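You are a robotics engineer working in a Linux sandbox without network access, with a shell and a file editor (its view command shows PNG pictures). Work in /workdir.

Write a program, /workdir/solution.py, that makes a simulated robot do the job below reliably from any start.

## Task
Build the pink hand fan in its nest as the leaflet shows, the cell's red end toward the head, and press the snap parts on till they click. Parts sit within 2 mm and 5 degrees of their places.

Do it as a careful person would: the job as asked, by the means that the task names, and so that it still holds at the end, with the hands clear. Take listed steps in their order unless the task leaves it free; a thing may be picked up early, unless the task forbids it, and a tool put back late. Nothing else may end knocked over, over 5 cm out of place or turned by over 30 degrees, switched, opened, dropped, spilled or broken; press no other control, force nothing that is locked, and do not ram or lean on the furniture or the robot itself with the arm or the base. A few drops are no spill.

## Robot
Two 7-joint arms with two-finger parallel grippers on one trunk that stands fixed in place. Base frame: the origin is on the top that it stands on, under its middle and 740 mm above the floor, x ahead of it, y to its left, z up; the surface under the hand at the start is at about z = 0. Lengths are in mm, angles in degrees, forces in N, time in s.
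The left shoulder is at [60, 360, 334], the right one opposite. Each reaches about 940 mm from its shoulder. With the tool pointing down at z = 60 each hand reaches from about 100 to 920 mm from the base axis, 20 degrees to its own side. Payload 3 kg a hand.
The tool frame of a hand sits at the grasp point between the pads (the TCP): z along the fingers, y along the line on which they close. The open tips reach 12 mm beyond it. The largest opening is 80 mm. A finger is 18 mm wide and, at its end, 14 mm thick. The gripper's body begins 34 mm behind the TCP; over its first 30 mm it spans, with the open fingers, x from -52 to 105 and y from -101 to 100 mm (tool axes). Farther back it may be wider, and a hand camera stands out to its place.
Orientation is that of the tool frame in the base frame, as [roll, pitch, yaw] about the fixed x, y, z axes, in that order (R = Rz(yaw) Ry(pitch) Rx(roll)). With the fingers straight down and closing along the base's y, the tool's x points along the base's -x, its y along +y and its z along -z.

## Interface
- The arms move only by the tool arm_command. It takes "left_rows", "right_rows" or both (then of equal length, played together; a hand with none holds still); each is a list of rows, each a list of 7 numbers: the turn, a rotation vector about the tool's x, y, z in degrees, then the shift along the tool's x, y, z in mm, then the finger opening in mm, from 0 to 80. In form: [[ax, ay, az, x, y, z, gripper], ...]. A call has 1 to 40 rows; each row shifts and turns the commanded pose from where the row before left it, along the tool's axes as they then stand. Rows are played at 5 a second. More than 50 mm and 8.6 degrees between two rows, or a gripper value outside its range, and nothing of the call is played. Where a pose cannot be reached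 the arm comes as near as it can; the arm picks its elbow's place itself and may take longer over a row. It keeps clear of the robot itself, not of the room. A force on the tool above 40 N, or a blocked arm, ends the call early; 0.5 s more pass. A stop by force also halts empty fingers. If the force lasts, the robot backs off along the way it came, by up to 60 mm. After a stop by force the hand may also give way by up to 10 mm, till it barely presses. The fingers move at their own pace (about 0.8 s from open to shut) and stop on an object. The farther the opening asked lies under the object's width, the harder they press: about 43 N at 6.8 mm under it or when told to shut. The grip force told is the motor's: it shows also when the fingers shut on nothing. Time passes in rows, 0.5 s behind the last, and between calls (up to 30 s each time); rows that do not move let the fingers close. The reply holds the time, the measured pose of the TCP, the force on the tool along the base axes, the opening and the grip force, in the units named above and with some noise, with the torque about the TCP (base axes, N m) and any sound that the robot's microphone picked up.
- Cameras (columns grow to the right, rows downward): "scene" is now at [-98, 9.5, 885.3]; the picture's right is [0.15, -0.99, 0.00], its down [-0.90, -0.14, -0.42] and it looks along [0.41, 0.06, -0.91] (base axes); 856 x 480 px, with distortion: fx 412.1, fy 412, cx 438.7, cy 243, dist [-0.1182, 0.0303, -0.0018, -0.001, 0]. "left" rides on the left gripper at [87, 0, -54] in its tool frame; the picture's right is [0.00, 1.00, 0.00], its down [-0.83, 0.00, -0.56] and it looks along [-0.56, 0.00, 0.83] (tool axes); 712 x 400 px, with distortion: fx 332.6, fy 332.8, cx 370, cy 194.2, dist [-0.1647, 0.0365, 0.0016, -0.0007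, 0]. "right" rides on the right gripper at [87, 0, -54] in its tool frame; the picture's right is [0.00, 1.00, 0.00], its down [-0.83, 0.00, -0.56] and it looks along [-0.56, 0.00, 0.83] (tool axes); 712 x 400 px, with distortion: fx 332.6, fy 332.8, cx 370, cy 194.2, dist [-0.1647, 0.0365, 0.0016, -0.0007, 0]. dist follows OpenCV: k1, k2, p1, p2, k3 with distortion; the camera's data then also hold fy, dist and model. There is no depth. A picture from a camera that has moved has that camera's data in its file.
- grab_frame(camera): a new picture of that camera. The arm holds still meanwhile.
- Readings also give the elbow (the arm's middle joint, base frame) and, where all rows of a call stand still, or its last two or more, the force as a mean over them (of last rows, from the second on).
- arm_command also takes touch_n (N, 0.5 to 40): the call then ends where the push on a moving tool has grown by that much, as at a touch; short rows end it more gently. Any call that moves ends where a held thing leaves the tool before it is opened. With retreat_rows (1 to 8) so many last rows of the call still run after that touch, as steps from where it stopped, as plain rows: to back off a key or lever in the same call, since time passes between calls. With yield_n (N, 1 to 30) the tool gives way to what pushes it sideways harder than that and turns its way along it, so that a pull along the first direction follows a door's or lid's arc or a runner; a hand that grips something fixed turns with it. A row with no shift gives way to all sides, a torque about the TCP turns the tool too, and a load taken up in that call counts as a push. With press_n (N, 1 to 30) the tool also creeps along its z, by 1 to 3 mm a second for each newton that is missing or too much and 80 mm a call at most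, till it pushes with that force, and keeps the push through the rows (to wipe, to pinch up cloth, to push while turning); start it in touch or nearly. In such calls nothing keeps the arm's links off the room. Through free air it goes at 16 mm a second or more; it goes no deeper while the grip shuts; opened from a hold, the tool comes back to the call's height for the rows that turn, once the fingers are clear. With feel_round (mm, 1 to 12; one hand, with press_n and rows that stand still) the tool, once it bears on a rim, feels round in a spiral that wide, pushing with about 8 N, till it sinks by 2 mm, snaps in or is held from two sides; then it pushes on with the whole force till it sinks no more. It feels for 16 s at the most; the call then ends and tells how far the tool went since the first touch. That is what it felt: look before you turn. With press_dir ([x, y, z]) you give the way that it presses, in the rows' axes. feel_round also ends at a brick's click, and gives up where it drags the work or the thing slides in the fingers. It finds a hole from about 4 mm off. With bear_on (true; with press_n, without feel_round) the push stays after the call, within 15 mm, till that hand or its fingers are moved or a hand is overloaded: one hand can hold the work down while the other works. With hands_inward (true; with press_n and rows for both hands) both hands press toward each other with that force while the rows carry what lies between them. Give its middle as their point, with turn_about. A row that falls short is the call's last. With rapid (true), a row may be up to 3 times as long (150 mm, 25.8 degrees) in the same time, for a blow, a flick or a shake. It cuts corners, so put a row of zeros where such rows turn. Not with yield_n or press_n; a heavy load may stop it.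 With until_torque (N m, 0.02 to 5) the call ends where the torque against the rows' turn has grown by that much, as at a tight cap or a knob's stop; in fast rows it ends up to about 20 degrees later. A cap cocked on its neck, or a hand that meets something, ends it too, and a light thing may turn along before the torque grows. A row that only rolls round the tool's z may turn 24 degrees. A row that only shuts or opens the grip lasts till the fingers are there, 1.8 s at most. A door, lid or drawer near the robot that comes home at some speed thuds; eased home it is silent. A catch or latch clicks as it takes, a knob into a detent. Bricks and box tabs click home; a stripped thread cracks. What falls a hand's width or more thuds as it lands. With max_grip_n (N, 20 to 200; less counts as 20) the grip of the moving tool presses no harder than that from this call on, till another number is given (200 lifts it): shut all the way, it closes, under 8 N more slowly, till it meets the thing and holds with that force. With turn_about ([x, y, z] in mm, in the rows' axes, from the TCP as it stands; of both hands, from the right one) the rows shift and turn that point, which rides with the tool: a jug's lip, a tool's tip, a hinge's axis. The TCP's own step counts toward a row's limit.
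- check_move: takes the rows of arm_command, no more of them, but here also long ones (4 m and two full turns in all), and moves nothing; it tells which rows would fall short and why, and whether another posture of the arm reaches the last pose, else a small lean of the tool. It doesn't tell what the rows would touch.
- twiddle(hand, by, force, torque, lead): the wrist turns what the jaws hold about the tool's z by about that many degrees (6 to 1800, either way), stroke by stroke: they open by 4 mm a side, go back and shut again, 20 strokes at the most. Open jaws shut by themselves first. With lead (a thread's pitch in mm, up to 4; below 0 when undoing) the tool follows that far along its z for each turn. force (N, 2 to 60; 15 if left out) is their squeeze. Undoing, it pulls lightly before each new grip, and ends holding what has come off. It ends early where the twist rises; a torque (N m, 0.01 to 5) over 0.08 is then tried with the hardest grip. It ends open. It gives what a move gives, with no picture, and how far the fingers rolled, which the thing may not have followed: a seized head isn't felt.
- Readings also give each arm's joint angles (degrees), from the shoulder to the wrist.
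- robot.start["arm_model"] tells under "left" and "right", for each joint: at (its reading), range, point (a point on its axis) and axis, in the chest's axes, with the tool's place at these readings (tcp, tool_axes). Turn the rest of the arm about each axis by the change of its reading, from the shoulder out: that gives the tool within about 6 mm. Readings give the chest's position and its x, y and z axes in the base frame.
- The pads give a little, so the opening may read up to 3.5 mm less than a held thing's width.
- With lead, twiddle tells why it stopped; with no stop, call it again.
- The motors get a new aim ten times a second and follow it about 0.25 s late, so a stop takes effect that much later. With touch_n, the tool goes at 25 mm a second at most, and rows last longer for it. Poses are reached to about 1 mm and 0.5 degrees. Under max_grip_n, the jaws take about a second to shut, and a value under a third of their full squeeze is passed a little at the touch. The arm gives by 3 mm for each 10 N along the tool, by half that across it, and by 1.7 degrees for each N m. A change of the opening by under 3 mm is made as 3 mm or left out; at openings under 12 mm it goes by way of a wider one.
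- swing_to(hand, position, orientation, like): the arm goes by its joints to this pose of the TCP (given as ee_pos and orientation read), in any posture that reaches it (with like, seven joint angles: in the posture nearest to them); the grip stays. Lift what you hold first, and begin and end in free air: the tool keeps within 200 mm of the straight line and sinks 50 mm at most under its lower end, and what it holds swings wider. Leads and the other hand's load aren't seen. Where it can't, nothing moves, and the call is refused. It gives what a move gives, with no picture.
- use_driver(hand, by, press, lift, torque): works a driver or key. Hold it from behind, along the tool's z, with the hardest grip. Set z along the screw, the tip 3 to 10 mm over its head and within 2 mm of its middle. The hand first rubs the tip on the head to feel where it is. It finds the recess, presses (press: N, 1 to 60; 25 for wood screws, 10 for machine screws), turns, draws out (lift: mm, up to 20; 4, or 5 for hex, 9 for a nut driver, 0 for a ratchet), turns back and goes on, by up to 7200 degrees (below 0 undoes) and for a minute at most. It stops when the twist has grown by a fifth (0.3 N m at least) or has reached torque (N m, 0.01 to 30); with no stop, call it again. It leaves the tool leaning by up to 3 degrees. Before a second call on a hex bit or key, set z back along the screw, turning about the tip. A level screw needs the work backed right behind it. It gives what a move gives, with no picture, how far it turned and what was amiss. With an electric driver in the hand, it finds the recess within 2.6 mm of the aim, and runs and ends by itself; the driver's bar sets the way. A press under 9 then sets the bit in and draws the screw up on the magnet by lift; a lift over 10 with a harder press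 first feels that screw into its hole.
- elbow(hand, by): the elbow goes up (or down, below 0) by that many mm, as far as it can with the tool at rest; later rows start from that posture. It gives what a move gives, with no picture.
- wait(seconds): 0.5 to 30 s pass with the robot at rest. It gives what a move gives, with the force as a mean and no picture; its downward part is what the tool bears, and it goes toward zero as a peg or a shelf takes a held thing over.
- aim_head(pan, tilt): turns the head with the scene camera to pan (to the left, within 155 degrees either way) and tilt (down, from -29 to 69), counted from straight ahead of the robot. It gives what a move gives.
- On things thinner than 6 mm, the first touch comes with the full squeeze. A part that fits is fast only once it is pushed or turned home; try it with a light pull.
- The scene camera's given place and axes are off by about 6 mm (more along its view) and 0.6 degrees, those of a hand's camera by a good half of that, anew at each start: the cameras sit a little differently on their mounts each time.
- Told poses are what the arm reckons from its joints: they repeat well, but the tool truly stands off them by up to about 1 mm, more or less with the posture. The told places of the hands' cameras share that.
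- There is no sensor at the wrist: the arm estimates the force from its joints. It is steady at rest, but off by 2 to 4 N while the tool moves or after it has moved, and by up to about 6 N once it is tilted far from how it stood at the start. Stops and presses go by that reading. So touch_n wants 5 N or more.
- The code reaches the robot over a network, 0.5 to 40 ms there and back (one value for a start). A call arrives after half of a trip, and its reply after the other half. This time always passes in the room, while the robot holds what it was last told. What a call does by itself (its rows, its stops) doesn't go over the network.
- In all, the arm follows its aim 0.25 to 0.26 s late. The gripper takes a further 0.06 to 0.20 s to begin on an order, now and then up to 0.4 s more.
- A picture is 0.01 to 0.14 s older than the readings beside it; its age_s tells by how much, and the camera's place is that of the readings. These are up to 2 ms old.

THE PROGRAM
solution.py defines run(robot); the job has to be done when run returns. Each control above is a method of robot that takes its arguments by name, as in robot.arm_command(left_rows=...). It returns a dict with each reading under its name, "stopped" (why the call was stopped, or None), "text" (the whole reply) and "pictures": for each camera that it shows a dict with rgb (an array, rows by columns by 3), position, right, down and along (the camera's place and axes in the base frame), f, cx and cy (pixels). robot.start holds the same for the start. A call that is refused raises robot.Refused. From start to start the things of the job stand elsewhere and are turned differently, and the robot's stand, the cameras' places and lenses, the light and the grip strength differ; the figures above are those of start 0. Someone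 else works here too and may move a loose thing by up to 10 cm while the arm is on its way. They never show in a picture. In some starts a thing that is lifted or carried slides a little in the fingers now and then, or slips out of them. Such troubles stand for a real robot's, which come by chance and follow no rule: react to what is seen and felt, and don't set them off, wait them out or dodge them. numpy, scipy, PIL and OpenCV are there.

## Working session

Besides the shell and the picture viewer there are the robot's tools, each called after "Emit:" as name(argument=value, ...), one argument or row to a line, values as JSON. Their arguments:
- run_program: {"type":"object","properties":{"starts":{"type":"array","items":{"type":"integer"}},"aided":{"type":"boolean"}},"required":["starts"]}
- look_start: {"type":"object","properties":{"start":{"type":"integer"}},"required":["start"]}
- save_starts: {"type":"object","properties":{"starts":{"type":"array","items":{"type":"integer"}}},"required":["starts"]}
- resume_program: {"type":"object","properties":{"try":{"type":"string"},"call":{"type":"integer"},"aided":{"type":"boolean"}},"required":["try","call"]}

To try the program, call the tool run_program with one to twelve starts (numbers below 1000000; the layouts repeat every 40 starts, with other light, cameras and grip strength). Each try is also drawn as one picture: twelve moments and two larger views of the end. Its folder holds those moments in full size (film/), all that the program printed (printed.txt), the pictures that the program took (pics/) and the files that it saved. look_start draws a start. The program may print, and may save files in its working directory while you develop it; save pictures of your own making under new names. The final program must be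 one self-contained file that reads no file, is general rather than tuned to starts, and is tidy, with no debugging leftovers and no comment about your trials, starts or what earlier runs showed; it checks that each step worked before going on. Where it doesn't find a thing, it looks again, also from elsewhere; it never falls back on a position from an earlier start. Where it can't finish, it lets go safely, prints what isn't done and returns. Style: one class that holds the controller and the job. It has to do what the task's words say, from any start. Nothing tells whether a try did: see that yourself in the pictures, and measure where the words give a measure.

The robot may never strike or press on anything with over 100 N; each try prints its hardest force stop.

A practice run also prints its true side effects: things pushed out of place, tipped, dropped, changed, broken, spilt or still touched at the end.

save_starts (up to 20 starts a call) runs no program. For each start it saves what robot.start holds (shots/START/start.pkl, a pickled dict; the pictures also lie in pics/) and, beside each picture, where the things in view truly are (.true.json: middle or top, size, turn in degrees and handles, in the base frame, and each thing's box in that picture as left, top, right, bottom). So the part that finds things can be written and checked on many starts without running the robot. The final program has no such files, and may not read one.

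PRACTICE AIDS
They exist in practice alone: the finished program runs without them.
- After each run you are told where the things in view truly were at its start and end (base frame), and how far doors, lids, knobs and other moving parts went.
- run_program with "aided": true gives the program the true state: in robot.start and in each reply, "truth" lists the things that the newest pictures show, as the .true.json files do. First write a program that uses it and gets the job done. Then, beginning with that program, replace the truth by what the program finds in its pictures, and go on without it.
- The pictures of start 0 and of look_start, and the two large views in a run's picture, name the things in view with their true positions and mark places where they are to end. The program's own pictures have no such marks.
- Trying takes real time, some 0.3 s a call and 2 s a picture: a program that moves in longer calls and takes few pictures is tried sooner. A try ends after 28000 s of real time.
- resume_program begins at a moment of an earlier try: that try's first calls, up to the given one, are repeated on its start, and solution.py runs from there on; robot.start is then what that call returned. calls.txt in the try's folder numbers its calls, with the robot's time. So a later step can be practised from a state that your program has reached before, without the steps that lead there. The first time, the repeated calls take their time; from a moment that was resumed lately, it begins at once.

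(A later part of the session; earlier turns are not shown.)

```bash
cd /workdir/dev/src; cat 30_edges* 40_parts*
```

```text
# ---------------------------------------------------------------- edge models

# Weights of red, green and blue under which a thing stands out from what lies round it.
TINTS = {"pink": (1, -1, 0), "light": (0.4, 0.3, 0.3), "dark": (-0.3, -0.4, -0.3), "yellow": (0.6, 0.4, -1),
         "blue": (-0.3, -0.7, 1), "red": (1, -0.7, -0.3), "green": (0, 1, -1.2), "black": (0.5, -1, 0),
         "pale": (1, 0, 0)}


def prism(outline, bottom, top, tint=None, shown="top bottom sides", pose=np.eye(4)):
    """A convex body with points on its edges, each with the edge's direction and its two face normals.

    shown names the edges to look for; "crease" adds the top rim where both of its faces are in view.
    """
    up, edges = np.array([0, 0, 1.0]), []
    steps = np.c_[np.roll(outline, -1, 0) - outline, np.zeros(len(outline))]
    normals = np.cross(unit(steps), up)
    for i, (corner, step) in enumerate(zip(np.c_[outline, np.zeros(len(outline))], steps)):
        count = max(1, round(norm(step) / min(5, 1 + norm(step) / 8)))
        for point in corner + step * (np.arange(count)[:, None] + 0.5) / count:
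            if "top" in shown:
                edges.append([point + top * up, unit(step), normals[i], up])
            if "bottom" in shown:
                edges.append([point + bottom * up, unit(step), normals[i], -up])
        if "sides" in shown:
            count = int(np.clip((top - bottom) / 3, 1, 16))
            edges += [[corner + up * (bottom + (top - bottom) * (k + 0.5) / count), up, normals[i], normals[i - 1]]
                      for k in range(count)]
    edges = np.array(edges).reshape(-1, 4, 3)
    corners = np.array([[*corner, z] for z in (bottom, top) for corner in outline])
    body = SimpleNamespace(edges=edges, corners=corners, planes=hull_planes(corners), tint=tint,
                           crease=("crease" in shown) & (edges[:, 3, 2] == 1))
    return posed(pose, [body])[0]


def hull_planes(corners):
    return np.unique(ConvexHull(corners).equations.round(5), axis=0)


def solid(corners):
    """A convex body without edges to look for."""
    return SimpleNamespace(edges=np.zeros((0, 4, 3)), corners=corners, planes=hull_planes(corners), tint=None,
                           crease=np.zeros(0, bool))


def posed(pose, model):
    """The bodies of a model, moved by a pose."""
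    moved = []
    for body in model:
        edges = body.edges @ pose[:3, :3].T
        edges[:, 0] += pose[:3, 3]
        moved.append(SimpleNamespace(edges=edges, corners=placed(pose, body.corners), planes=body.planes @ inv(pose),
                                     tint=body.tint, crease=body.crease))
    return moved


def entry(planes, rays):
    """Where rays from the origin enter a convex body, in their own lengths; infinite where they miss it."""
    slope = rays @ planes[:, :3].T
    depth = -planes[:, 3] / np.where(np.abs(slope) < 1e-9, 1e-9, slope)
    first, last = np.where(slope < 0, depth, 0).max(1), np.where(slope >= 0, depth, np.inf).min(1)
    return np.where(first < last, first, np.inf)


def finger_bodies(opening):
    """The fingers, a little enlarged, in the tool frame."""
    profile = ((10.5, -1.5, 13.5), (10.5, 16, 13.5), (10.5, -1.5, -12), (14, 42, -40), (14, 8, -40))
    return [solid(np.array([[side * x, sign * (opening / 2 + y), z] for side in (1, -1) for x, y, z in profile]))
            for sign in (1, -1)]


def told_pose(picture):
    axes = np.transpose([picture["right"], picture["down"], picture["along"]])
    return pose_of(picture["position"], Rotation.from_matrix(axes).as_matrix())


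def project(view, points):
    """Pixels of points that are given in the camera's frame."""
    x, y = points[..., 0] / points[..., 2], points[..., 1] / points[..., 2]
    k1, k2, p1, p2 = view.dist[:4]
    r2 = x * x + y * y
    radial = 1 + k1 * r2 + k2 * r2 * r2
    bent = [x * radial + 2 * p1 * x * y + p2 * (r2 + 2 * x * x), y * radial + 2 * p2 * x * y + p1 * (r2 + 2 * y * y)]
    return np.stack(bent, -1) * view.focal + view.centre


def in_sight(view, points, border=4):
    """Which points, given in the camera's frame, fall into the picture."""
    ahead = points[..., 2] > 0.5 * norm(points, axis=-1)
    pixels = project(view, np.where(ahead[..., None], points, (0, 0, 1)))
    return ahead & (pixels > border).all(-1) & (pixels < np.array(view.rgb.shape[1::-1]) - 1 - border).all(-1)


def visible_edges(view, model):
    """Points, directions, outward normals and tints of the edges that a model in the camera's frame shows."""
    found = []
    for body in (body for body in model if body.tint):
        point, along, first, second = body.edges.transpose(1, 0, 2)
        sees_first, sees_second = (first * point).sum(1) < 0, (second * point).sum(1) < 0
        crease = body.crease & sees_first & sees_second
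        keep = ((sees_first != sees_second) | crease) & in_sight(view, point)
        point, along, crease = point[keep], along[keep], crease[keep]
        outward = unit(np.cross(point, along))
        outward *= np.sign((outward * (first[keep] + second[keep] * ~crease[:, None])).sum(1))[:, None]
        keep = np.ones(len(point), bool)
        for other in model + view.covers:
            if other is not body and len(point):
                outside = entry(other.planes, point + 0.8 * outward)
                keep &= np.minimum(outside, entry(other.planes, point - 0.8 * outward)) > 1 - 2 / norm(point, axis=1)
                if other.tint == body.tint:
                    keep &= crease | np.isinf(outside)
        tints = np.where(crease[:, None], TINTS["light"], TINTS[body.tint])
        found.append(np.stack([point, along, outward, tints], 1)[keep])
    return np.concatenate(found).transpose(1, 0, 2)


def find_edges(view, model, pose, reach):
    """Looks across each edge of a model, up to reach pixels either way, for the step that the picture shows."""
    point, along, outward, tints = visible_edges(view, posed(pose, model))
    pixel = project(view, point)
    tangent = unit(project(view, point + 0.1 * along) - pixel)
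    normal = tangent[:, ::-1] * (1, -1)
    normal *= np.sign(((project(view, point + 0.1 * outward) - pixel) * normal).sum(1))[:, None]
    offsets = np.arange(-reach - 2, reach + 2.1, 0.5)
    line = pixel[:, None] + normal[:, None] * offsets[:, None]
    profile = np.zeros(line.shape[:2] + (3,))
    for aside in (-1.5, 0, 1.5) if len(point) else ():
        spots = (line + aside * tangent[:, None]).astype(np.float32)
        profile += cv2.remap(view.rgb, spots, None, cv2.INTER_LINEAR, borderMode=cv2.BORDER_REPLICATE) / 3
    fall = -2 * gaussian_filter1d(profile, 1.6, order=1, axis=1)
    drop = (fall * tints[:, None]).sum(2)
    peak = (drop[:, 1:-1] >= drop[:, :-2]) & (drop[:, 1:-1] >= drop[:, 2:])
    merit = np.where(peak, drop[:, 1:-1] * np.exp(-0.5 * (offsets[1:-1] / reach) ** 2), 0)
    best = merit.argmax(1) + 1
    before, top, after = (drop[np.arange(len(best)), best + k] for k in (-1, 0, 1))
    offset = offsets[best] + 0.25 * np.clip((before - after) / np.minimum(before - 2 * top + after, -1e-6), -1, 1)
    weight = np.clip(top / 6, 0, 1) * (top > 1.5) * (merit.max(1) > 0)
    return placed(inv(pose), point), pixel + normal * offset[:, None], normal, weight


def fit_edges(views, model, poses_for, spread, reaches):
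    """Fits the numbers, each expected within its spread of 0, from which poses_for gives the model in each camera.

    Returns them with the share of the model's visible edge points that the pictures bear out, and their count.
    """
    spread, numbers = np.asarray(spread, float), np.zeros(len(spread))

    def misses(values):
        return np.concatenate([((project(view, placed(pose, point)) - pixel) * normal).sum(1) for view, pose,
                               (point, pixel, normal, _) in zip(views, poses_for(values * spread), edges)])

    for reach in reaches:
        edges = [find_edges(view, model, pose, reach) for view, pose in zip(views, poses_for(numbers * spread))]
        strength, miss = np.concatenate([edge[3] for edge in edges]), misses(numbers)
        slopes = np.array([(misses(numbers + step) - miss) / 1e-3 for step in 1e-3 * np.eye(len(spread))]).T
        change = np.zeros(len(spread))
        for scale in reach * np.array([1, 0.5, 0.25, 0.17, 0.17, 0.17]):
            weighted = slopes.T * strength ** 2 / (scale ** 2 + (miss + slopes @ change) ** 2)
            change = -np.linalg.solve(weighted @ slopes + np.eye(len(spread)), weighted @ miss + numbers)
        numbers = numbers + change
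    agree = (np.abs(misses(numbers)) < 0.8) & (strength > 0.3)
    return numbers * spread, agree.sum() / max(len(agree), 1), agree.sum()


def fit_pose(views, model, pose, spread, reaches=(8, 5, 3, 2.5)):
    """Refines the pose of a model; spread is its doubt along and about the model's x, y and z."""
    cameras = [inv(view.pose) @ pose for view in views]
    six, share, count = fit_edges(views, model, lambda six: [camera @ nudge(six) for camera in cameras], spread, reaches)
    return SimpleNamespace(pose=pose @ nudge(six), share=share, count=count)



def edge_field(view):
    """For each pixel the direction of its edge as a doubled angle, so that it reads the same on any background."""
    smooth = cv2.GaussianBlur(view.rgb, (0, 0), 0.9)
    across, down = cv2.Sobel(smooth, -1, 1, 0) / 8, cv2.Sobel(smooth, -1, 0, 1) / 8
    field = np.dstack([(across ** 2 - down ** 2).sum(2), 2 * (across * down).sum(2)])
    return field / ((across ** 2 + down ** 2).sum(2, keepdims=True) + 25)


def follow(before, after, model, moves):
    """How well each of some moves takes the edges of a model, given in the camera's frame, from one view to another."""
    first, second = edge_field(before), edge_field(after)
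    rows, columns = np.nonzero(norm(first, axis=2) > 0.4)
    pixels = (np.c_[columns, rows] - before.centre) / before.focal
    rays = np.c_[cv2.undistortPoints(pixels[:, None], np.eye(3), np.asarray(before.dist, float))[:, 0], np.ones(len(rows))]
    depth = np.min([entry(body.planes - (0, 0, 0, 0.9), rays) for body in model], 0)
    depth[np.min([entry(body.planes, rays) for body in before.covers], 0) < depth + 3] = np.inf
    keep = np.flatnonzero(np.isfinite(depth))
    keep = keep[::1 + len(keep) // 1200]
    points, wanted = rays[keep] * depth[keep, None], first[rows[keep], columns[keep]]
    pixels = project(after, np.array([placed(move, points) for move in moves])).astype(np.float32)
    return (cv2.remap(second, pixels, None, cv2.INTER_LINEAR) * wanted).sum((1, 2)) / (wanted ** 2).sum()

# ---------------------------------------------------------------- the nest and the parts

PLATE = 10.0        # top of the nest's plate
NEST = [prism(oblong(-188, 68, -68, 68), 0, PLATE, "pale", "top"),
        prism(oblong(-177, -168.6, -12, 12), PLATE, 17, "dark", "top bottom"),
        *(prism(oblong(-158, -140, y, y + 9.3), PLATE, 17, "dark", "top bottom") for y in (17.7, -27)),
        *(prism(sector(48.7, 57, a - 20, a + 20), PLATE, 17, "dark", "top bottom") for a in (0, 115, -115)),
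        *(prism(circle(4, x, y), PLATE, 11, "dark", "top bottom") for x in (-178, 58) for y in (58, -58))]
BLADE = np.array([(11.5, -5.9), (25.4, -11.6), (36.9, -11.5), (40.5, -4.6), (40.3, 8.7), (36.2, 13.4), (11.7, 3.5)])


def dot(outline, height, tint):
    """A flat mark or a hole in a top face."""
    return prism(outline, height, height + 0.02, tint, "top bottom")


# Each model has its origin at its underside and, where it has a direction, +x toward the fan's head.
MODELS = {
    "back shell": [prism(circle(48), 0, 14, "pink"), prism(circle(45.5), 14, 17.2, "pink", "top"),
                   prism(oblong(-168.2, -44, -17.1, 17.1), 0, 9.7, "pink", "top bottom"),
                   prism(oblong(-92.5, -89.6, -6, 6), 9.7, 18.7, "red", "top sides")],
    "motor": [prism(circle(12), 0, 13), prism(circle(11.7), 13, 14, "pale", "top crease"), dot(circle(9.75), 14, "dark"),
              dot(circle(7.1), 14.02, "light"), prism(circle(3.55), 14.04, 18, "yellow"), prism(circle(1.5), 18, 25)],
    "clamp ring": [prism(circle(16.7), 0, 10, "black", "top crease"), dot(circle(7.75), 10, "dark")],
    "rotor": [prism(circle(12.5), 0, 14, "yellow", "top crease"),
              *(prism(BLADE, -0.5, 0.5, "yellow", "top bottom", shift(z=4.1, yaw=a) @ turn(0, 16.5))
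                for a in range(38, 360, 60))],
    "front guard": [prism(circle(48.1), 0.3, 23.1, "light", "top bottom sides crease"),
                    prism(circle(13.85), 24, 32, "pale", "top crease")],
    "badge": [prism(circle(17.2), 0, 10.2, "yellow", "top crease")],
    "cell": [prism(circle(9), -32, 22.3, "blue", pose=shift(z=9) @ turn(1, 90)),
             prism(circle(9), 22.3, 32, "red", pose=shift(z=9) @ turn(1, 90))],
    "switch board": [prism(oblong(-20, 12, -12, 12), 0, 1.6, "green", "top bottom"),
                     prism(oblong(-6, 6, -6, 6), 1.6, 9.3, "black"), prism(circle(3), 9.3, 18.8, "light", "top sides"),
                     prism(oblong(-18, -12.4, -3, 3), 1.6, 2.6, "black", "top bottom")],
    "handle shell": [prism(oblong(-59.3, 59.3, -17.1, 17.1), 0, 17.4, "pink"), dot(circle(4.5, 40.5), 17.4, "dark")],
    "push button": [prism(circle(7.5), 0.4, 8, "light", "bottom sides"), prism(circle(7.15), 8, 9, "light", "top")],
}


def patch(colours, outline, bottom, top):
    return colours, np.array([[*corner, z] for z in (bottom, top) for corner in outline])


# What each thing looks like: patches of colour, painted in turn. A patch without a colour may have any.
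LOOKS = {
    "nest": [patch("white grey black pink gold brass", oblong(-188, 68, -68, 68), 0, PLATE)],
    "cell rest": [patch("grey white", oblong(-50, 50, -45, 45), 0, 5)],
    "back shell": [patch("pink red", oblong(-168, -44, -17, 17), 0, 11), patch("pink", circle(48), 0, 18),
                   patch("pink grey black", circle(41), 17, 18)],
    "motor": [patch("", circle(12), 0, 14), patch("grey black brass white", circle(11.5), 13, 14),
              patch("grey black brass", circle(10), 13, 14), patch("", circle(7), 14, 15),
              patch("brass gold yellow", circle(4), 14, 17)],
    "clamp ring": [patch("black", circle(17), 0, 10), patch("mat black", circle(9), 9, 10)],
    "rotor": [("yellow gold brass", body.corners) for body in MODELS["rotor"]],
    "front guard": [patch("white grey", circle(48), 0, 23), patch("white grey black", circle(44), 22, 23),
                    patch("white", circle(14), 24, 32)],
    "badge": [patch("", circle(18), 0, 10), patch("gold brass", circle(17.5), 9, 10)],
    "cell": [("blue", MODELS["cell"][0].corners), ("red pink", MODELS["cell"][1].corners)],
    "switch board": [patch("green", oblong(-20, 12, -12, 12), 0, 1.6), patch("black green grey", oblong(-6, 6, -6, 6), 2, 9),
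                     patch("white grey", circle(2.5), 10, 19)],
    "handle shell": [patch("pink", oblong(-59.5, 59.5, -17, 17), 0, 17)],
    "push button": [patch("white grey", circle(7.5), 0, 9), patch("white", circle(6), 8, 9)],
}
# After what turn a thing looks the same again, and in what steps it is sought.
TURNS = {"nest": (360, 10), "cell rest": (180, 10), "back shell": (360, 8), "rotor": (60, 10), "cell": (360, 15),
         "switch board": (360, 20), "handle shell": (180, 10)}


def tent(margin):
    """The leaflet, with its origin under the middle of its lower edge."""
    return np.array([[x, y, z] for y in (-210 - margin, 210 + margin)
                     for x, z in ((-margin, 0), (193, 0), (92 - margin, 266 + margin), (104, 266 + margin))], float)


LOOKS["leaflet"] = [("", tent(0)), (" ".join(("white", "grey", "black", "pink", "gold", "brass", "yellow")),
                                    np.array([[x, y, z] for y in (-210, 210) for x, z in ((0, 0), (14, 40))], float))]
CELL_REST = [prism(oblong(-50, 50, -45, 45), 0, 5, "pale", "top"), prism(oblong(-45, 45, -30, 30), 5, 18)]


def level(outline, height):
    return np.c_[outline, np.full(len(outline), height)]


FOOT = np.r_[circle(72)[::6], [(4, 96), (4, -96), (-150, 72), (-150, -72)]]
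ARM_BASE = [solid(np.r_[level(FOOT, 0), level(FOOT, 8), level(circle(58)[::5], 142), level(oblong(-140, 0, -55, 55), 100)]),
            solid(np.r_[level(circle(58)[::5], 142), level(oblong(-55, 55, -130, 130), 290),
                        level(oblong(-55, 55, -130, 130), 395)])]
ROBOT_BODY = [prism(circle(54), 0, 47), prism(oblong(-30, 68, -29, 29), 47, 93),
              prism(circle(21), 0, 860, pose=shift(z=60) @ turn(1, -6.5)),
              *(body for side in SIDES for body in posed(shift(*SHOULDER[side][:2]), ARM_BASE))]
# The controller lets no hand but its fingers come inside these.
COLUMNS = [prism(circle(103, *SHOULDER[side][:2])[::4], 0, 400) for side in SIDES]

ANY, ACROSS, LENGTHWISE = range(0, 360, 20), (0, 180), (90, 270)


def hold(width, tips, top, x=0, yaws=ACROSS):
    """A way to hold a part: the width between the pads, how low the fingertips go, how high the part is there,
    the place along the part and the yaws of the hand."""
    return SimpleNamespace(width=width, tips=tips, top=top, x=x, yaws=yaws)


def part(seat, least, main, *spare, turns=(0,), snaps=0, thumb=(0, 0), rides=False, shy=0):
    """How a part is handled.

    seat: x and z of its place in the back shell. turns: the yaws at which it may go there.
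    least: the lowest colour score worth a closer look. rides: whether it is apt to lie on other things.
    main: the hold that serves to fit it. spare: holds that only get it out of a tight spot.
    snaps: how far it stands proud of its seat before it clicks in, if it does.
    thumb: height of its top and the opening of the fingers that press on it.
    shy: how far from the fan's head it keeps while it comes down past it.
    """
    return SimpleNamespace(seat=shift(seat[0], 0, seat[1]), least=least, main=main, spare=spare or [main], turns=turns,
                           round=len(turns) > 1, snaps=snaps, thumb=thumb, rides=rides, shy=shy)


# In the order of the leaflet.
PARTS = {
    "back shell": part((0, 0), 0.4, hold(34.3, 1.5, 9.7, -66), *(hold(34.3, 1, 9.7, x) for x in (-66, -90, -115))),
    "motor": part((0, 3), 0.5, hold(24, 6.8, 14, yaws=ANY), *(hold(24, tips, 14, yaws=ANY) for tips in (1, 5)), turns=ANY),
    "clamp ring": part((0, 9), 0.52, hold(34, 1.5, 10, yaws=ANY), hold(34, 0.5, 10, yaws=ANY),
                       turns=ANY, snaps=1.5, thumb=(10, 14)),
    "rotor": part((0, 20), 0.55, hold(25, 8.3, 14, yaws=ANY), turns=range(0, 360, 60), snaps=1.5, thumb=(14, 0)),
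    "front guard": part((0, 14), 0.53, hold(28, 24.8, 32, yaws=ANY), turns=ANY, snaps=1.5, thumb=(32, 0)),
    "badge": part((0, 38), 0.68, hold(36, 2, 10, yaws=ANY), hold(36, 0.5, 10, yaws=ANY),
                  turns=ANY, snaps=1.5, thumb=(10, 0)),
    "cell": part((-125.5, 4.6), 0.42, hold(18, 6.5, 13), *(hold(18, 1.5, 13, x) for x in (0, 12, -12, 23, -23)),
                 *(hold(65, tips, 18, yaws=LENGTHWISE) for tips in (3, 11.5)), snaps=5.2, thumb=(18, 0), rides=True),
    "switch board": part((-68, 14), 0.3, hold(12, 3, 9.3), hold(12, 2.5, 9.3, yaws=range(0, 360, 90)),
                         hold(6, 10.5, 18.8, yaws=ANY), rides=True),
    "handle shell": part((-108.5, 10.2), 0.55, hold(34, 4, 17.4),
                         *(hold(34, tips, 17.4, x) for tips in (2, 11.5) for x in (0, 25, -25, 45, -45)),
                         snaps=1.5, thumb=(17, 0), shy=2.5),
    "push button": part((-68, 28), 0.5, hold(15, 2, 9, yaws=ANY), hold(15, 0.3, 9, yaws=ANY),
                        turns=ACROSS, snaps=1.5, thumb=(9, 0)),
}
MODELS["cell rest"] = CELL_REST
HOVER = 50.0        # how far above a grip or a seat the hand stops to look
```

```bash
cd /workdir/dev/src; cat 50_maps* 60_class*
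```

```text
# ---------------------------------------------------------------- maps of the table

CELL = 2.0                              # side of a map cell
MAP_CORNER = np.array([-160.0, -800.0])
MAP_SHAPE = (500, 940)                  # cells along x and along y
CLUTTER = 70.0                          # how tall anything is taken to be that is neither bare mat nor a known thing
# Colours under light in which the nest's plate is 200, 200, 200.
PALETTE = {"mat": [(30, 92, 94), (18, 55, 56)], "green": [(36, 85, 48)], "pink": [(205, 155, 183), (140, 96, 118)],
           "yellow": [(220, 190, 60)], "gold": [(225, 188, 110)], "brass": [(135, 120, 90)], "white": [(205, 208, 218)],
           "grey": [(118, 124, 136)], "black": [(52, 60, 65), (24, 27, 29)], "blue": [(55, 95, 190)], "red": [(200, 55, 55)]}


def map_cells(points):
    cells = np.clip(((points[..., :2] - MAP_CORNER) / CELL).round().astype(int), 0, np.array(MAP_SHAPE) - 1)
    return cells[..., 0], cells[..., 1]


def map_points(height):
    cells = np.indices(MAP_SHAPE).transpose(1, 2, 0)
    return np.dstack([MAP_CORNER + CELL * cells, np.full(MAP_SHAPE, height)])


def footprints():
    """The map cells at the arms' bases."""
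    return np.min([norm((map_points(0) - SHOULDER[side])[..., :2], axis=-1) for side in SIDES], 0) < 115


def fill(canvas, corners, value):
    """Paints the convex hull of some corners, given as columns and rows."""
    hull = cv2.convexHull((np.asarray(corners) * 16).round().astype(np.int32))
    cv2.fillConvexPoly(canvas, hull, value, cv2.LINE_8, 4)


def top_view(view, points):
    """The colours that a view shows at some points, and which of them it sees."""
    free = np.ones(view.rgb.shape[:2], np.uint8)
    for body in view.covers:
        fill(free, project(view, body.corners), 0)
    points = placed(inv(view.pose), points)
    seen = in_sight(view, points, 1)
    pixels = project(view, np.where(seen[..., None], points, (0, 0, 1))).astype(np.float32)
    return cv2.remap(view.rgb, pixels, None, cv2.INTER_LINEAR), seen & (cv2.remap(free, pixels, None, 0) > 0)


def is_mat(colours):
    red, green, blue = np.moveaxis(colours, -1, 0)
    return (red < 0.68 * green) & (blue > 0.66 * green) & (blue < 1.2 * green)


def colour_shares(colours):
    """For each colour of the palette, how well each pixel goes with it."""
    def features(rgb):
        red, green, blue = np.moveaxis(np.log(np.asarray(rgb, np.float32) + 10), -1, 0)
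        return np.stack([red - green, blue - green, 0.35 * green], -1)

    pixels = features(colours)
    likes = [sum(np.exp(-((pixels - shade) ** 2).sum(-1) / 0.03) for shade in features(shades)) + 1e-12
             for shades in PALETTE.values()]
    return dict(zip(PALETTE, likes / np.sum(likes, 0)))


def stencils(look, pose, camera, half):
    """Masks, by colour, of a thing as a camera sees it against the table, and a mask of its surroundings."""
    labels, names = np.zeros((4 * half + 2, 4 * half + 2), np.uint8), [None]
    for colours, corners in look:
        points = placed(pose, corners)
        points = camera + (points - camera) * ((camera[2] - pose[2, 3]) / (camera[2] - points[:, 2:]))
        names += [colours] * (colours not in names)
        fill(labels, (points - pose[:3, 3])[:, 1::-1] * 2 / CELL + 2 * half + 0.5, names.index(colours))
    away = cv2.distanceTransform((labels == 0).astype(np.uint8), cv2.DIST_L2, 3) * CELL / 2
    masks = [(name, labels == i) for i, name in enumerate(names) if name] + [(None, (away > 3) & (away < 10))]
    return [(name, cv2.resize(mask.astype(np.float32), None, fx=0.5, fy=0.5, interpolation=cv2.INTER_AREA))
            for name, mask in masks if mask.any()]


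def match(view, look, near, radius, yaws, count=1):
    """The best scores and poses for a thing's colours within a square round a point."""
    reach = max(norm(corners[:, :2], axis=1).max() + 1.5 * corners[:, 2].max() for _, corners in look)
    half, span = int((1.15 * reach + 12) / CELL), int(radius / CELL)
    offsets = CELL * (np.indices((2 * (span + half) + 1,) * 2).transpose(1, 2, 0) - span - half)
    colours, seen = top_view(view, near + np.dstack([offsets, 0 * offsets[..., 0]]))
    shares = colour_shares(colours)
    maps = {name: sum(shares[colour] for colour in name.split()) for name, _ in look if name}
    main = next(iter(maps))
    other = (0.4 if {"grey", "black"} & set(main.split()) else 0.85) * (1 - maps[main])
    maps[None] = np.maximum(shares["mat"] + 0.7 * shares["green"], other)
    maps = {name: np.where(seen, values, 0.25).astype(np.float32) for name, values in maps.items()}
    scores = []
    for yaw in yaws:
        masks = stencils(look, shift(*near, yaw), view.pose[:3, 3], half)
        agree = [cv2.matchTemplate(maps[name], mask / mask.sum(), cv2.TM_CCORR) for name, mask in masks]
        weights = [mask.sum() ** 0.3 for _, mask in masks[:-1]]
        scores.append(np.exp(np.average(np.log(np.maximum(agree[:-1], 0.02)), 0, weights)) * agree[-1])
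    best, found = np.max(scores, 0), []
    for _ in range(count):
        row, column = np.unravel_index(best.argmax(), best.shape)
        yaw = yaws[np.argmax([score[row, column] for score in scores])]
        found.append((best[row, column], shift(*near + CELL * np.array([row - span, column - span, 0]), yaw)))
        cv2.circle(best, (int(column), int(row)), int(max(20, 0.6 * reach) / CELL), 0, -1)
    return found


def spot(view, name, near, radius, count=3):
    """Likely places of a thing in a view, best first, each as a score and a pose."""
    period, step = TURNS.get(name, (1, 1))
    found = []
    for _, pose in match(view, LOOKS[name], np.asarray(near, float), radius, np.arange(0, period, step), count):
        yaws = yaw_of(pose) + (step * np.arange(-2, 3) / 3 if period > 1 else np.zeros(1))
        found += match(view, LOOKS[name], pose[:3, 3], 16, yaws)
    return sorted(found, key=lambda item: -item[0])


def silhouette(view, bodies, margin):
    """The map cells that some bodies hide from a view, with a margin round them."""
    hidden, camera = np.zeros(MAP_SHAPE, np.uint8), view.pose[:3, 3]
    for body in bodies:
        shadow = camera + (body.corners - camera) * (camera[2] / np.maximum(camera[2] - body.corners[:, 2:], 20))
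        fill(hidden, (np.r_[shadow, body.corners][:, :2] - MAP_CORNER)[:, ::-1] / CELL, 1)
    return cv2.dilate(hidden, cv2.getStructuringElement(cv2.MORPH_ELLIPSE, (2 * int(margin / CELL) + 1,) * 2)) > 0



# ---------------------------------------------------------------- the controller and the job

class FanBuilder:
    """Drives the two arms and builds the fan."""

    def __init__(self, robot):
        self.robot = robot
        self.state = dict(robot.start)
        self.opening = {side: 80.0 for side in SIDES}
        self.aim = {}               # where a hand is commanded to be, as far as that is known
        self.mount = {side: inv(self.tool(side)) @ told_pose(robot.start["pictures"][side]) for side in SIDES}
        self.mount["scene"] = np.eye(4)
        self.gains = {camera: np.ones(3) for camera in self.mount}
        self.nest = None            # pose of the nest
        self.nest_for = {}          # pose of the nest as each arm with a calibrated camera reckons it
        self.fan = shift(z=PLATE)   # pose of the back shell in the nest
        self.room = ROBOT_BODY      # bodies that stay where they are
        self.leaflet = None
        self.flat = footprints()    # map cells on which nothing unknown stands
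        self.clutter = None         # distance from each map cell to anything that is not known to be flat
        self.places = {}            # pose of each part that lies loose
        self.misled = []            # names and places that did not stand a closer look
        self.built = []             # names of the parts that sit in the fan
        self.barred = []            # sides and tool poses of grips that did not work
        self.clicked = False
        self.held = None            # side, name and pose in the tool of the part in a hand

    # ------------------------------------------------------------ readings and short moves

    def call(self, control, **arguments):
        reply = getattr(self.robot, control)(**arguments)
        self.state.update(reply)
        if control not in ("wait", "grab_frame"):
            self.aim = {}
        self.clicked |= any(word in str(reply.get("heard")) for word in ("snap", "click"))
        return reply

    def tool(self, side):
        rotation = Rotation.from_euler("xyz", self.state[side + "_orientation"], degrees=True)
        return pose_of(self.state[side + "_ee_pos"], rotation.as_matrix())

    def joints(self, side):
        return np.array(self.state[side + "_joint angles"], float)

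    def force(self, side):
        return np.array(self.state[side + "_force"], float)

    def rows_to(self, side, goal, step):
        """Rows that lead straight to a goal, step mm at a time."""
        way = inv(self.aim.get(side, self.tool(side))) @ goal
        rotation = turn_vector(way)
        count = int(np.clip(np.ceil(max(norm(way[:3, 3]) / step, norm(rotation) / 6)), 1, 38))
        return [[*(rotation / count).tolist(), *(way[:3, 3] @ nudge(np.r_[0, 0, 0, rotation * i / count])[:3, :3]
                                                 / count).tolist(), self.opening[side]] for i in range(count)]

    def glide(self, side, goal, step=20.0, **options):
        """Moves a hand in a straight line and tells whether it got there."""
        for _ in range(3):
            reply = self.call("arm_command", **{side + "_rows": self.rows_to(side, goal, step)}, **options)
            if options or "left the tool" not in str(reply["stopped"]):
                break
        miss = inv(goal) @ self.tool(side)
        if not reply["stopped"] and norm(miss[:3, 3]) < 2:
            self.aim[side] = goal @ nudge(0.35 * np.r_[miss[:3, 3], turn_vector(miss)])
        return not reply["stopped"] and norm(miss[:3, 3]) < 4

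    def can_glide(self, side, goal):
        return "fall short" not in self.robot.check_move(**{side + "_rows": self.rows_to(side, goal, 20.0)})["text"]

    def set_fingers(self, side, opening):
        self.opening[side] = float(opening)
        return self.call("arm_command", **{side + "_rows": [[0, 0, 0, 0, 0, 0, self.opening[side]]]})

    # ------------------------------------------------------------ long moves

    def tool_balls(self, side):
        """The hand, its fingers and what it holds, as balls in the tool frame."""
        if not self.held or self.held.side != side:
            return np.r_[HAND_BALLS, finger_balls(self.opening[side])]
        corners = np.concatenate([body.corners[::3] for body in posed(self.held.pose, MODELS[self.held.name])])
        fingers = finger_balls(self.state[side + "_grip_width"])
        return np.r_[HAND_BALLS, fingers, np.c_[corners, np.ones(len(corners))]]

    def obstacles(self, without=None):
        return self.room + self.known_bodies(without)

    def known_bodies(self, without=None):
        """The nest, the fan as far as it is built, and the loose things."""
        bodies = posed(self.nest, self.station()) if self.nest is not None else []
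        return bodies + [body for name, pose in self.places.items() if name != without
                         for body in posed(pose, MODELS[name])]

    def station(self):
        """The nest and what is built in it, in the nest's frame."""
        return NEST + [body for name in self.built for body in posed(self.fan @ PARTS[name].seat, MODELS[name])]

    def gaps(self, centres, radii, bodies):
        """The gap from each ball to the bodies and to what stands, unknown, on the table."""
        gap = clearance(centres, radii, bodies)
        if self.clutter is not None:
            row, column = map_cells(centres)
            gap = np.minimum(gap, np.hypot(self.clutter[row, column], np.maximum(centres[..., 2] - CLUTTER, 0)) - radii)
        return gap

    def posture_for(self, side, poses, bodies, in_tool):
        """The easiest clear posture for the first pose from which rows reach the others, and its cost."""
        found = postures(side, poses[0], 3)
        cost = strain(found) + 0.15 * np.abs(found - self.joints(side)).sum(1)
        for pose in poses[1:]:
            others = postures(side, pose, 3)
            if not len(found) or not len(others):
                return None, np.inf
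            apart = cdist(found, others)
            cost += np.where(apart.min(1) < 35, 0.5 * strain(others[apart.argmin(1)]), np.inf)
        order = np.argsort(cost)[:40]
        centres, radii = arm_balls(side, found[order], in_tool)
        clear = (self.gaps(centres, radii, bodies) > 8) & (clearance(centres, radii, COLUMNS) > 3)
        clear = (clear & ((centres[..., 2] - radii > 50) | (radii < 60))).all(1)
        order = order[clear & np.isfinite(cost[order])]
        return (found[order[0]], cost[order[0]]) if len(order) else (None, np.inf)

    def swing_is_clear(self, side, start, goal, bodies, in_tool):
        """Whether the joints can go evenly from one posture to another without the arm meeting anything."""
        share = np.linspace(0, 1, 5 + int(np.abs(goal - start).max() / 2.5))[:, None]
        path = start + share * (goal - start)
        tcp, axes = link_frames(side, path)[7]
        if norm(tcp - tcp[0] - share * (tcp[-1] - tcp[0]), axis=1).max() > 170:
            return False
        if tcp[:, 2].min() < min(tcp[0, 2], tcp[-1, 2]) - 35 or (self.held and axes[:, 2, 2].max() > -0.6):
            return False
        centres, radii = arm_balls(side, path, in_tool)
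        gap = np.minimum(self.gaps(centres, radii, bodies), centres[..., 2] - radii).min(1)
        near_ends = np.minimum(gap[0] + 0.1 * norm(tcp - tcp[0], axis=1), gap[-1] + 0.1 * norm(tcp - tcp[-1], axis=1))
        return (gap > np.minimum(18, near_ends - 3)).all()

    def route(self, side, goal, refused):
        """The quickest row of clear swings to a posture, or None."""
        start, bodies, in_tool = self.joints(side), self.obstacles() + COLUMNS, self.tool_balls(side)
        stations = way_stations(side, start, goal)
        stations = stations[self.gaps(*arm_balls(side, stations, in_tool), bodies).min(1) > 18]
        nodes = np.r_[[start, goal], stations]
        cost = 40 + cdist(nodes, nodes)
        if self.held:
            cost += 0.5 * link_frames(side, nodes)[7][0][:, 2]
        for first, second in refused:
            cost[np.ix_(norm(nodes - first, axis=1) < 8, norm(nodes - second, axis=1) < 8)] = np.inf
        checked = set()
        for _ in range(800):
            before = dijkstra(cost, indices=0, return_predecessors=True)[1]
            if before[1] < 0:
                break
            path = [1]
            while path[0]:
                path.insert(0, before[path[0]])
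            for leg in zip(path, path[1:]):
                if leg not in checked and not self.swing_is_clear(side, *nodes[list(leg)], bodies, in_tool):
                    cost[leg] = np.inf
                    break
                checked.add(leg)
            else:
                return nodes[path[1:]]
        return None

    def travel(self, side, goal):
        """Takes an arm to a posture and tells whether it got there."""
        refused = []
        for _ in range(6):
            hopeless = sum(np.array_equal(station, goal) for _, station in refused) > 2
            path = None if hopeless else self.route(side, goal, refused)
            if path is None:
                return False
            for station in path:
                pose = tool_at(side, station)
                angles = Rotation.from_matrix(pose[:3, :3]).as_euler("xyz", degrees=True)
                try:
                    reply = self.call("swing_to", hand=side, position=pose[:3, 3].tolist(),
                                      orientation=angles.tolist(), like=station.tolist())
                except self.robot.Refused:
                    refused.append((self.joints(side), station))
                    break
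                if reply["stopped"]:
                    if "left the tool" not in reply["stopped"]:
                        return False
                    if self.held:
                        self.note_loose()
                        return False
                    break
            else:
                return True
        return False

    def park(self, side):
        """Folds an arm up, out of the other's way and out of the scene camera's view."""
        return np.abs(self.joints(side) - PARKED).max() < 12 or self.travel(side, PARKED)

    def take_turn(self, side):
        """Parks the other arm."""
        if not self.park(SIDES[1 - SIDES.index(side)]):
            raise RuntimeError("an arm finds no way to its parking place")
        return True

    # ------------------------------------------------------------ pictures

    def snap(self, camera):
        """Takes a picture and returns it as a view."""
        if camera in SIDES:
            self.call("wait", seconds=0.5)
        return self.view_of(camera, self.call("grab_frame", camera=camera)["pictures"][camera])

    def view_of(self, camera, picture):
        """A picture in even colours, with its camera's pose and lens and with the bodies that cover part of it."""
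        rgb = (picture["rgb"] * self.gains[camera]).astype(np.float32)
        mat = rgb[::4, ::4][is_mat(rgb[::4, ::4])]
        if len(mat) > 500:
            rgb *= np.float32(PALETTE["mat"][0][1] / np.median(mat[:, 1]))
        carrier = self.tool(camera) if camera in SIDES else told_pose(picture)
        view = SimpleNamespace(camera=camera, pose=carrier @ self.mount[camera], rgb=rgb,
                               focal=np.array([picture["f"], picture["fy"]]), dist=picture["dist"],
                               centre=np.array([picture["cx"], picture["cy"]]), covers=[])
        if camera in SIDES:
            view.covers = posed(inv(self.mount[camera]), finger_bodies(self.state[camera + "_grip_width"]))
        return view
```

```bash
cd /workdir/dev/src; cat 70_calib*
```

```text
class FanBuilder(FanBuilder):  #JOIN
    def view_from(self, side, point, distance, yaws):
        """Aims a hand's camera at a point from the easiest of some directions and returns its view, or None."""
        bodies, in_tool, options = self.obstacles(), self.tool_balls(side), []
        for yaw in yaws:
            posture, cost = self.posture_for(side, [shift(*point, yaw) @ DOWN @ shift(*-(EYE + distance * GAZE))],
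                                             bodies, in_tool)
            options.append((posture, cost - 30 * (yaw == yaws[0])))
        for posture, _ in sorted(options, key=lambda option: option[1])[:3]:
            if posture is not None and self.take_turn(side) and self.travel(side, posture):
                return self.snap(side)
        return None

    def find_nest(self, view, near, radius):
        """The pose of the nest in a view, or None. Its plate sets the camera's white balance."""
        fits = [fit_pose([view], self.station(), pose @ flip, [5, 5, 5, 0.1, 0.1, 3], (8, 5, 3, 2.5))
                for _, pose in spot(view, "nest", near, radius, 2)
                for flip in (np.eye(4), shift(-120, yaw=180))]
        fit = max(fits, key=lambda fit: fit.count)
        if fit.share < 0.4 or fit.count < 100:
            return None
        spots = np.array([[(x, y, PLATE) for x in range(-170, 50, 6) for y in (-60, -52, -44, -36, 36, 60)]])
        colours, seen = top_view(view, placed(fit.pose, spots))
        plate = np.median(colours[seen], 0)
        self.gains[view.camera] = self.gains[view.camera] * plate[1] / plate
        return fit.pose

    def find_room(self, view):
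        """Places the leaflet, and a wall at the mat's far edge and at its left one."""
        yaws = yaw_of(self.nest) + np.arange(-9, 10, 3)
        self.leaflet = match(view, LOOKS["leaflet"], placed(self.nest, (140, 0, 0)), 100, yaws)[0][1]
        colours, seen = top_view(view, map_points(0))
        mat = cv2.erode((is_mat(colours) & seen).astype(np.uint8), np.ones((9, 9))) > 0
        far, left = placed(inv(self.nest), map_points(0)[mat]).max(0)[:2]
        walls = [prism(oblong(far, 2000, -2000, 2000), 0, 1500), prism(oblong(-2000, 2000, left, 2000), 0, 1500)]
        self.room = ROBOT_BODY + posed(self.nest, walls) + posed(self.leaflet, [solid(tent(5))])

    def get_bearings(self):
        """Finds the nest and the room with the scene camera, which looks round if it must."""
        view, (pan, tilt) = self.view_of("scene", self.robot.start["pictures"]["scene"]), (0, 60)
        for aside in (0, 25, -25, 50, -50, None):
            pose = self.find_nest(view, (380, 150, 0), 420)
            if pose is not None:
                self.nest = shift(*pose[:2, 3], 0, yaw_of(pose))
                self.find_room(view)
                return self.carve(view)
            if aside is not None:
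                for side in SIDES:
                    self.glide(side, shift(-30, 0, 50) @ self.tool(side))
                self.call("aim_head", pan=pan + aside, tilt=tilt)
                view = self.snap("scene")
        raise RuntimeError("the nest was not found")

    def calibrate(self, side):
        """Finds how a hand's camera sits on its mount from views of the nest from several sides."""
        nest, views = self.nest, []
        for x, distance, yaws in ((-55, 250, (0, 30, -30)), (10, 165, (-90, -60, -30)), (-130, 165, (-90, -60, -120)),
                                  (-130, 165, (90, 60, 120)), (10, 165, (90, 60, 30)), (-90, 180, (180, 150, -150))):
            view = self.view_from(side, placed(nest, (x, 0, PLATE)), distance, yaws)
            if view and not views:
                seen = self.find_nest(view, nest[:3, 3], 50)
                nest = nest if seen is None else shift(*seen[:2, 3], 0, yaw_of(nest))
            views += [view] if view else []
        if len(views) < 3:
            return
        cameras = [inv(view.pose) @ nest for view in views]

        def poses_for(numbers):
            return [inv(nudge(numbers[:6])) @ camera @ nudge(numbers[6:12]) @ shift(*offset)
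                    for camera, offset in zip(cameras, numbers[12:].reshape(-1, 3))]

        spread = np.r_[5, 5, 5, 0.5, 0.5, 0.5, 8, 8, 0.02, 0.01, 0.01, 2, np.full(3 * len(views), 0.06)]
        numbers, share, _ = fit_edges(views, NEST, poses_for, spread, (24, 16, 10, 6, 4, 3, 2.5, 2.5))
        if share > 0.5:
            self.mount[side] = self.mount[side] @ nudge(numbers[:6])
            self.nest = self.nest_for[side] = nest @ nudge(numbers[6:12])

    # ------------------------------------------------------------ finding the parts

    def carve(self, view):
        """Adds what a view shows of bare mat and known things to the map of where nothing unknown stands."""
        points = map_points(0)
        colours, seen = top_view(view, points)
        if view.camera in SIDES:
            seen &= norm(points - view.pose[:3, 3], axis=-1) < 3 * view.pose[2, 3]
        self.flat |= seen & (is_mat(colours) | silhouette(view, self.known_bodies(), 12))
        unknown = cv2.morphologyEx((~self.flat).astype(np.uint8), cv2.MORPH_OPEN, np.ones((5, 5)))
        self.clutter = CELL * cv2.distanceTransform(1 - unknown, cv2.DIST_L2, 5)

    def note_parts(self, view, names, near, radius):
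        """Enters the things that a view shows by their colours."""
        view = SimpleNamespace(**vars(view))
        leaflet = posed(inv(view.pose) @ self.leaflet, [solid(tent(8))])
        view.covers = view.covers + leaflet * bool((leaflet[0].corners[:, 2] > 0.5 * norm(leaflet[0].corners, axis=1)).all())
        for name in names:
            taken = [] if name in PARTS and PARTS[name].rides else self.known_bodies()
            centre = np.concatenate([body.corners for body in MODELS[name]]).mean(0) * (1, 1, 0) + (0, 0, 2)
            options = [(score * 0.6 ** sum(other == name and norm(place - pose[:3, 3]) < 25 for other, place in self.misled),
                        pose) for score, pose in spot(view, name, near, radius)
                       if clearance(placed(pose, centre)[None], 0.0, taken + self.room)[0] > 0]
            score, pose = max(options, key=lambda option: option[0], default=(0, None))
            if score > (PARTS[name].least if name in PARTS else 0.6):
                self.places[name] = pose

    def survey(self):
        """Looks over the table with both arms parked, and starts a new list and map of what lies on it."""
        for side in SIDES:
            self.park(side)
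        view = self.snap("scene")
        seen = self.find_nest(view, self.nest[:3, 3], 50)
        if seen is not None and self.nest_for:
            self.mount["scene"] = self.mount["scene"] @ inv(view.pose) @ self.nest @ inv(seen) @ view.pose
        view = self.view_of("scene", self.state["pictures"]["scene"])
        self.find_room(view)
        self.places, self.flat = {}, footprints()
        wanted = ["back shell", "front guard", "rotor", "badge", "handle shell", "cell rest", "clamp ring", "motor",
                  "push button", "cell", "switch board"]
        self.note_parts(view, [name for name in wanted if name not in self.built], placed(self.nest, (-110, 0, 0)), 520)
        self.carve(view)

    def search(self, name):
        """Looks for a part that is not on the list: with the scene camera, then from above with the hands."""
        self.survey()
        spots = [placed(self.nest, (x, y, 0)) for x in (-330, -130, 60) for y in (-400, -150, 150, 400)]
        while name not in self.places and spots:
            hidden = map_points(0)[~self.flat][::20]
            point = spots.pop(int(np.argmax([(norm(hidden - point, axis=1) < 130).sum() for point in spots])))
            for side in sorted(self.nest_for, key=lambda side: abs(norm((point - SHOULDER[side])[:2]) - 450)):
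                view = self.view_from(side, point, 300, range(0, 360, 45))
                if view:
                    missing = [other for other in PARTS if other not in self.places and other not in self.built]
                    self.note_parts(view, missing, point, 260)
                    self.carve(view)
                    break
        if name not in self.places and any(other == name for other, _ in self.misled):
            self.misled = [entry for entry in self.misled if entry[0] != name]
            self.survey()
        return name in self.places

    def fit_part(self, view, name, guess):
        """Fits a part's edges from a rough pose: flat on the mat or, where that suits them better, raised or leaning."""
        model, yaw = MODELS[name], 6 if name in TURNS else 0.01
        flips = (0, 180) if name == "handle shell" else (0,)
        flat = max((fit_pose([view], model, shift(*guess[:2, 3], 0, yaw_of(guess) + flip), [5, 5, 0.02, 0.01, 0.01, yaw])
                    for flip in flips), key=lambda fit: fit.count)
        if name not in PARTS or (flat.share > 0.7 and not PARTS[name].rides):
            return flat
        toward = (view.pose[:3, 3] - guess[:3, 3]) / view.pose[2, 3]
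        leans = [np.eye(4), turn(1, 18), turn(1, -18)] + [turn(0, 18), turn(0, -18)] * (name != "cell")
        spread = [5, 5, 5, 0.01 if name == "cell" else 10, 10, yaw]
        free = max((fit_pose([view], model, shift(*toward * rise) @ start @ lean, spread, (12, 8, 5, 3, 2.5, 2.5))
                    for start in (flat.pose, guess) for rise in (0, 10) for lean in leans), key=lambda fit: fit.count)
        askew = free.pose[2, 3] > 3 or tilt_of(free.pose) > 6
        return free if askew and free.count > 1.1 * flat.count else flat

    def examine(self, view, name):
        """Measures a part, and the things round it, in a hand's view. A part that isn't there leaves the list."""
        believed = self.places.pop(name)
        for other, pose in self.places.items():
            if tilt_of(pose) < 1 and in_sight(view, placed(inv(view.pose), pose[:3, 3]), 20):
                fit = fit_pose([view], MODELS[other], pose, [4, 4, 0.02, 0.01, 0.01, 3 if other in TURNS else 0.01])
                if fit.share > 0.6 and fit.count > 25:
                    self.places[other] = fit.pose
        for score, guess in spot(view, name, believed[:3, 3] * (1, 1, 0), 130, 2):
            fit = self.fit_part(view, name, guess) if score > 0.6 * PARTS[name].least else None
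            if fit and fit.share > 0.5 and fit.count > 20:
                self.places[name] = fit.pose
                break
        else:
            self.misled.append((name, believed[:3, 3]))
        self.carve(view)
        return name in self.places
```

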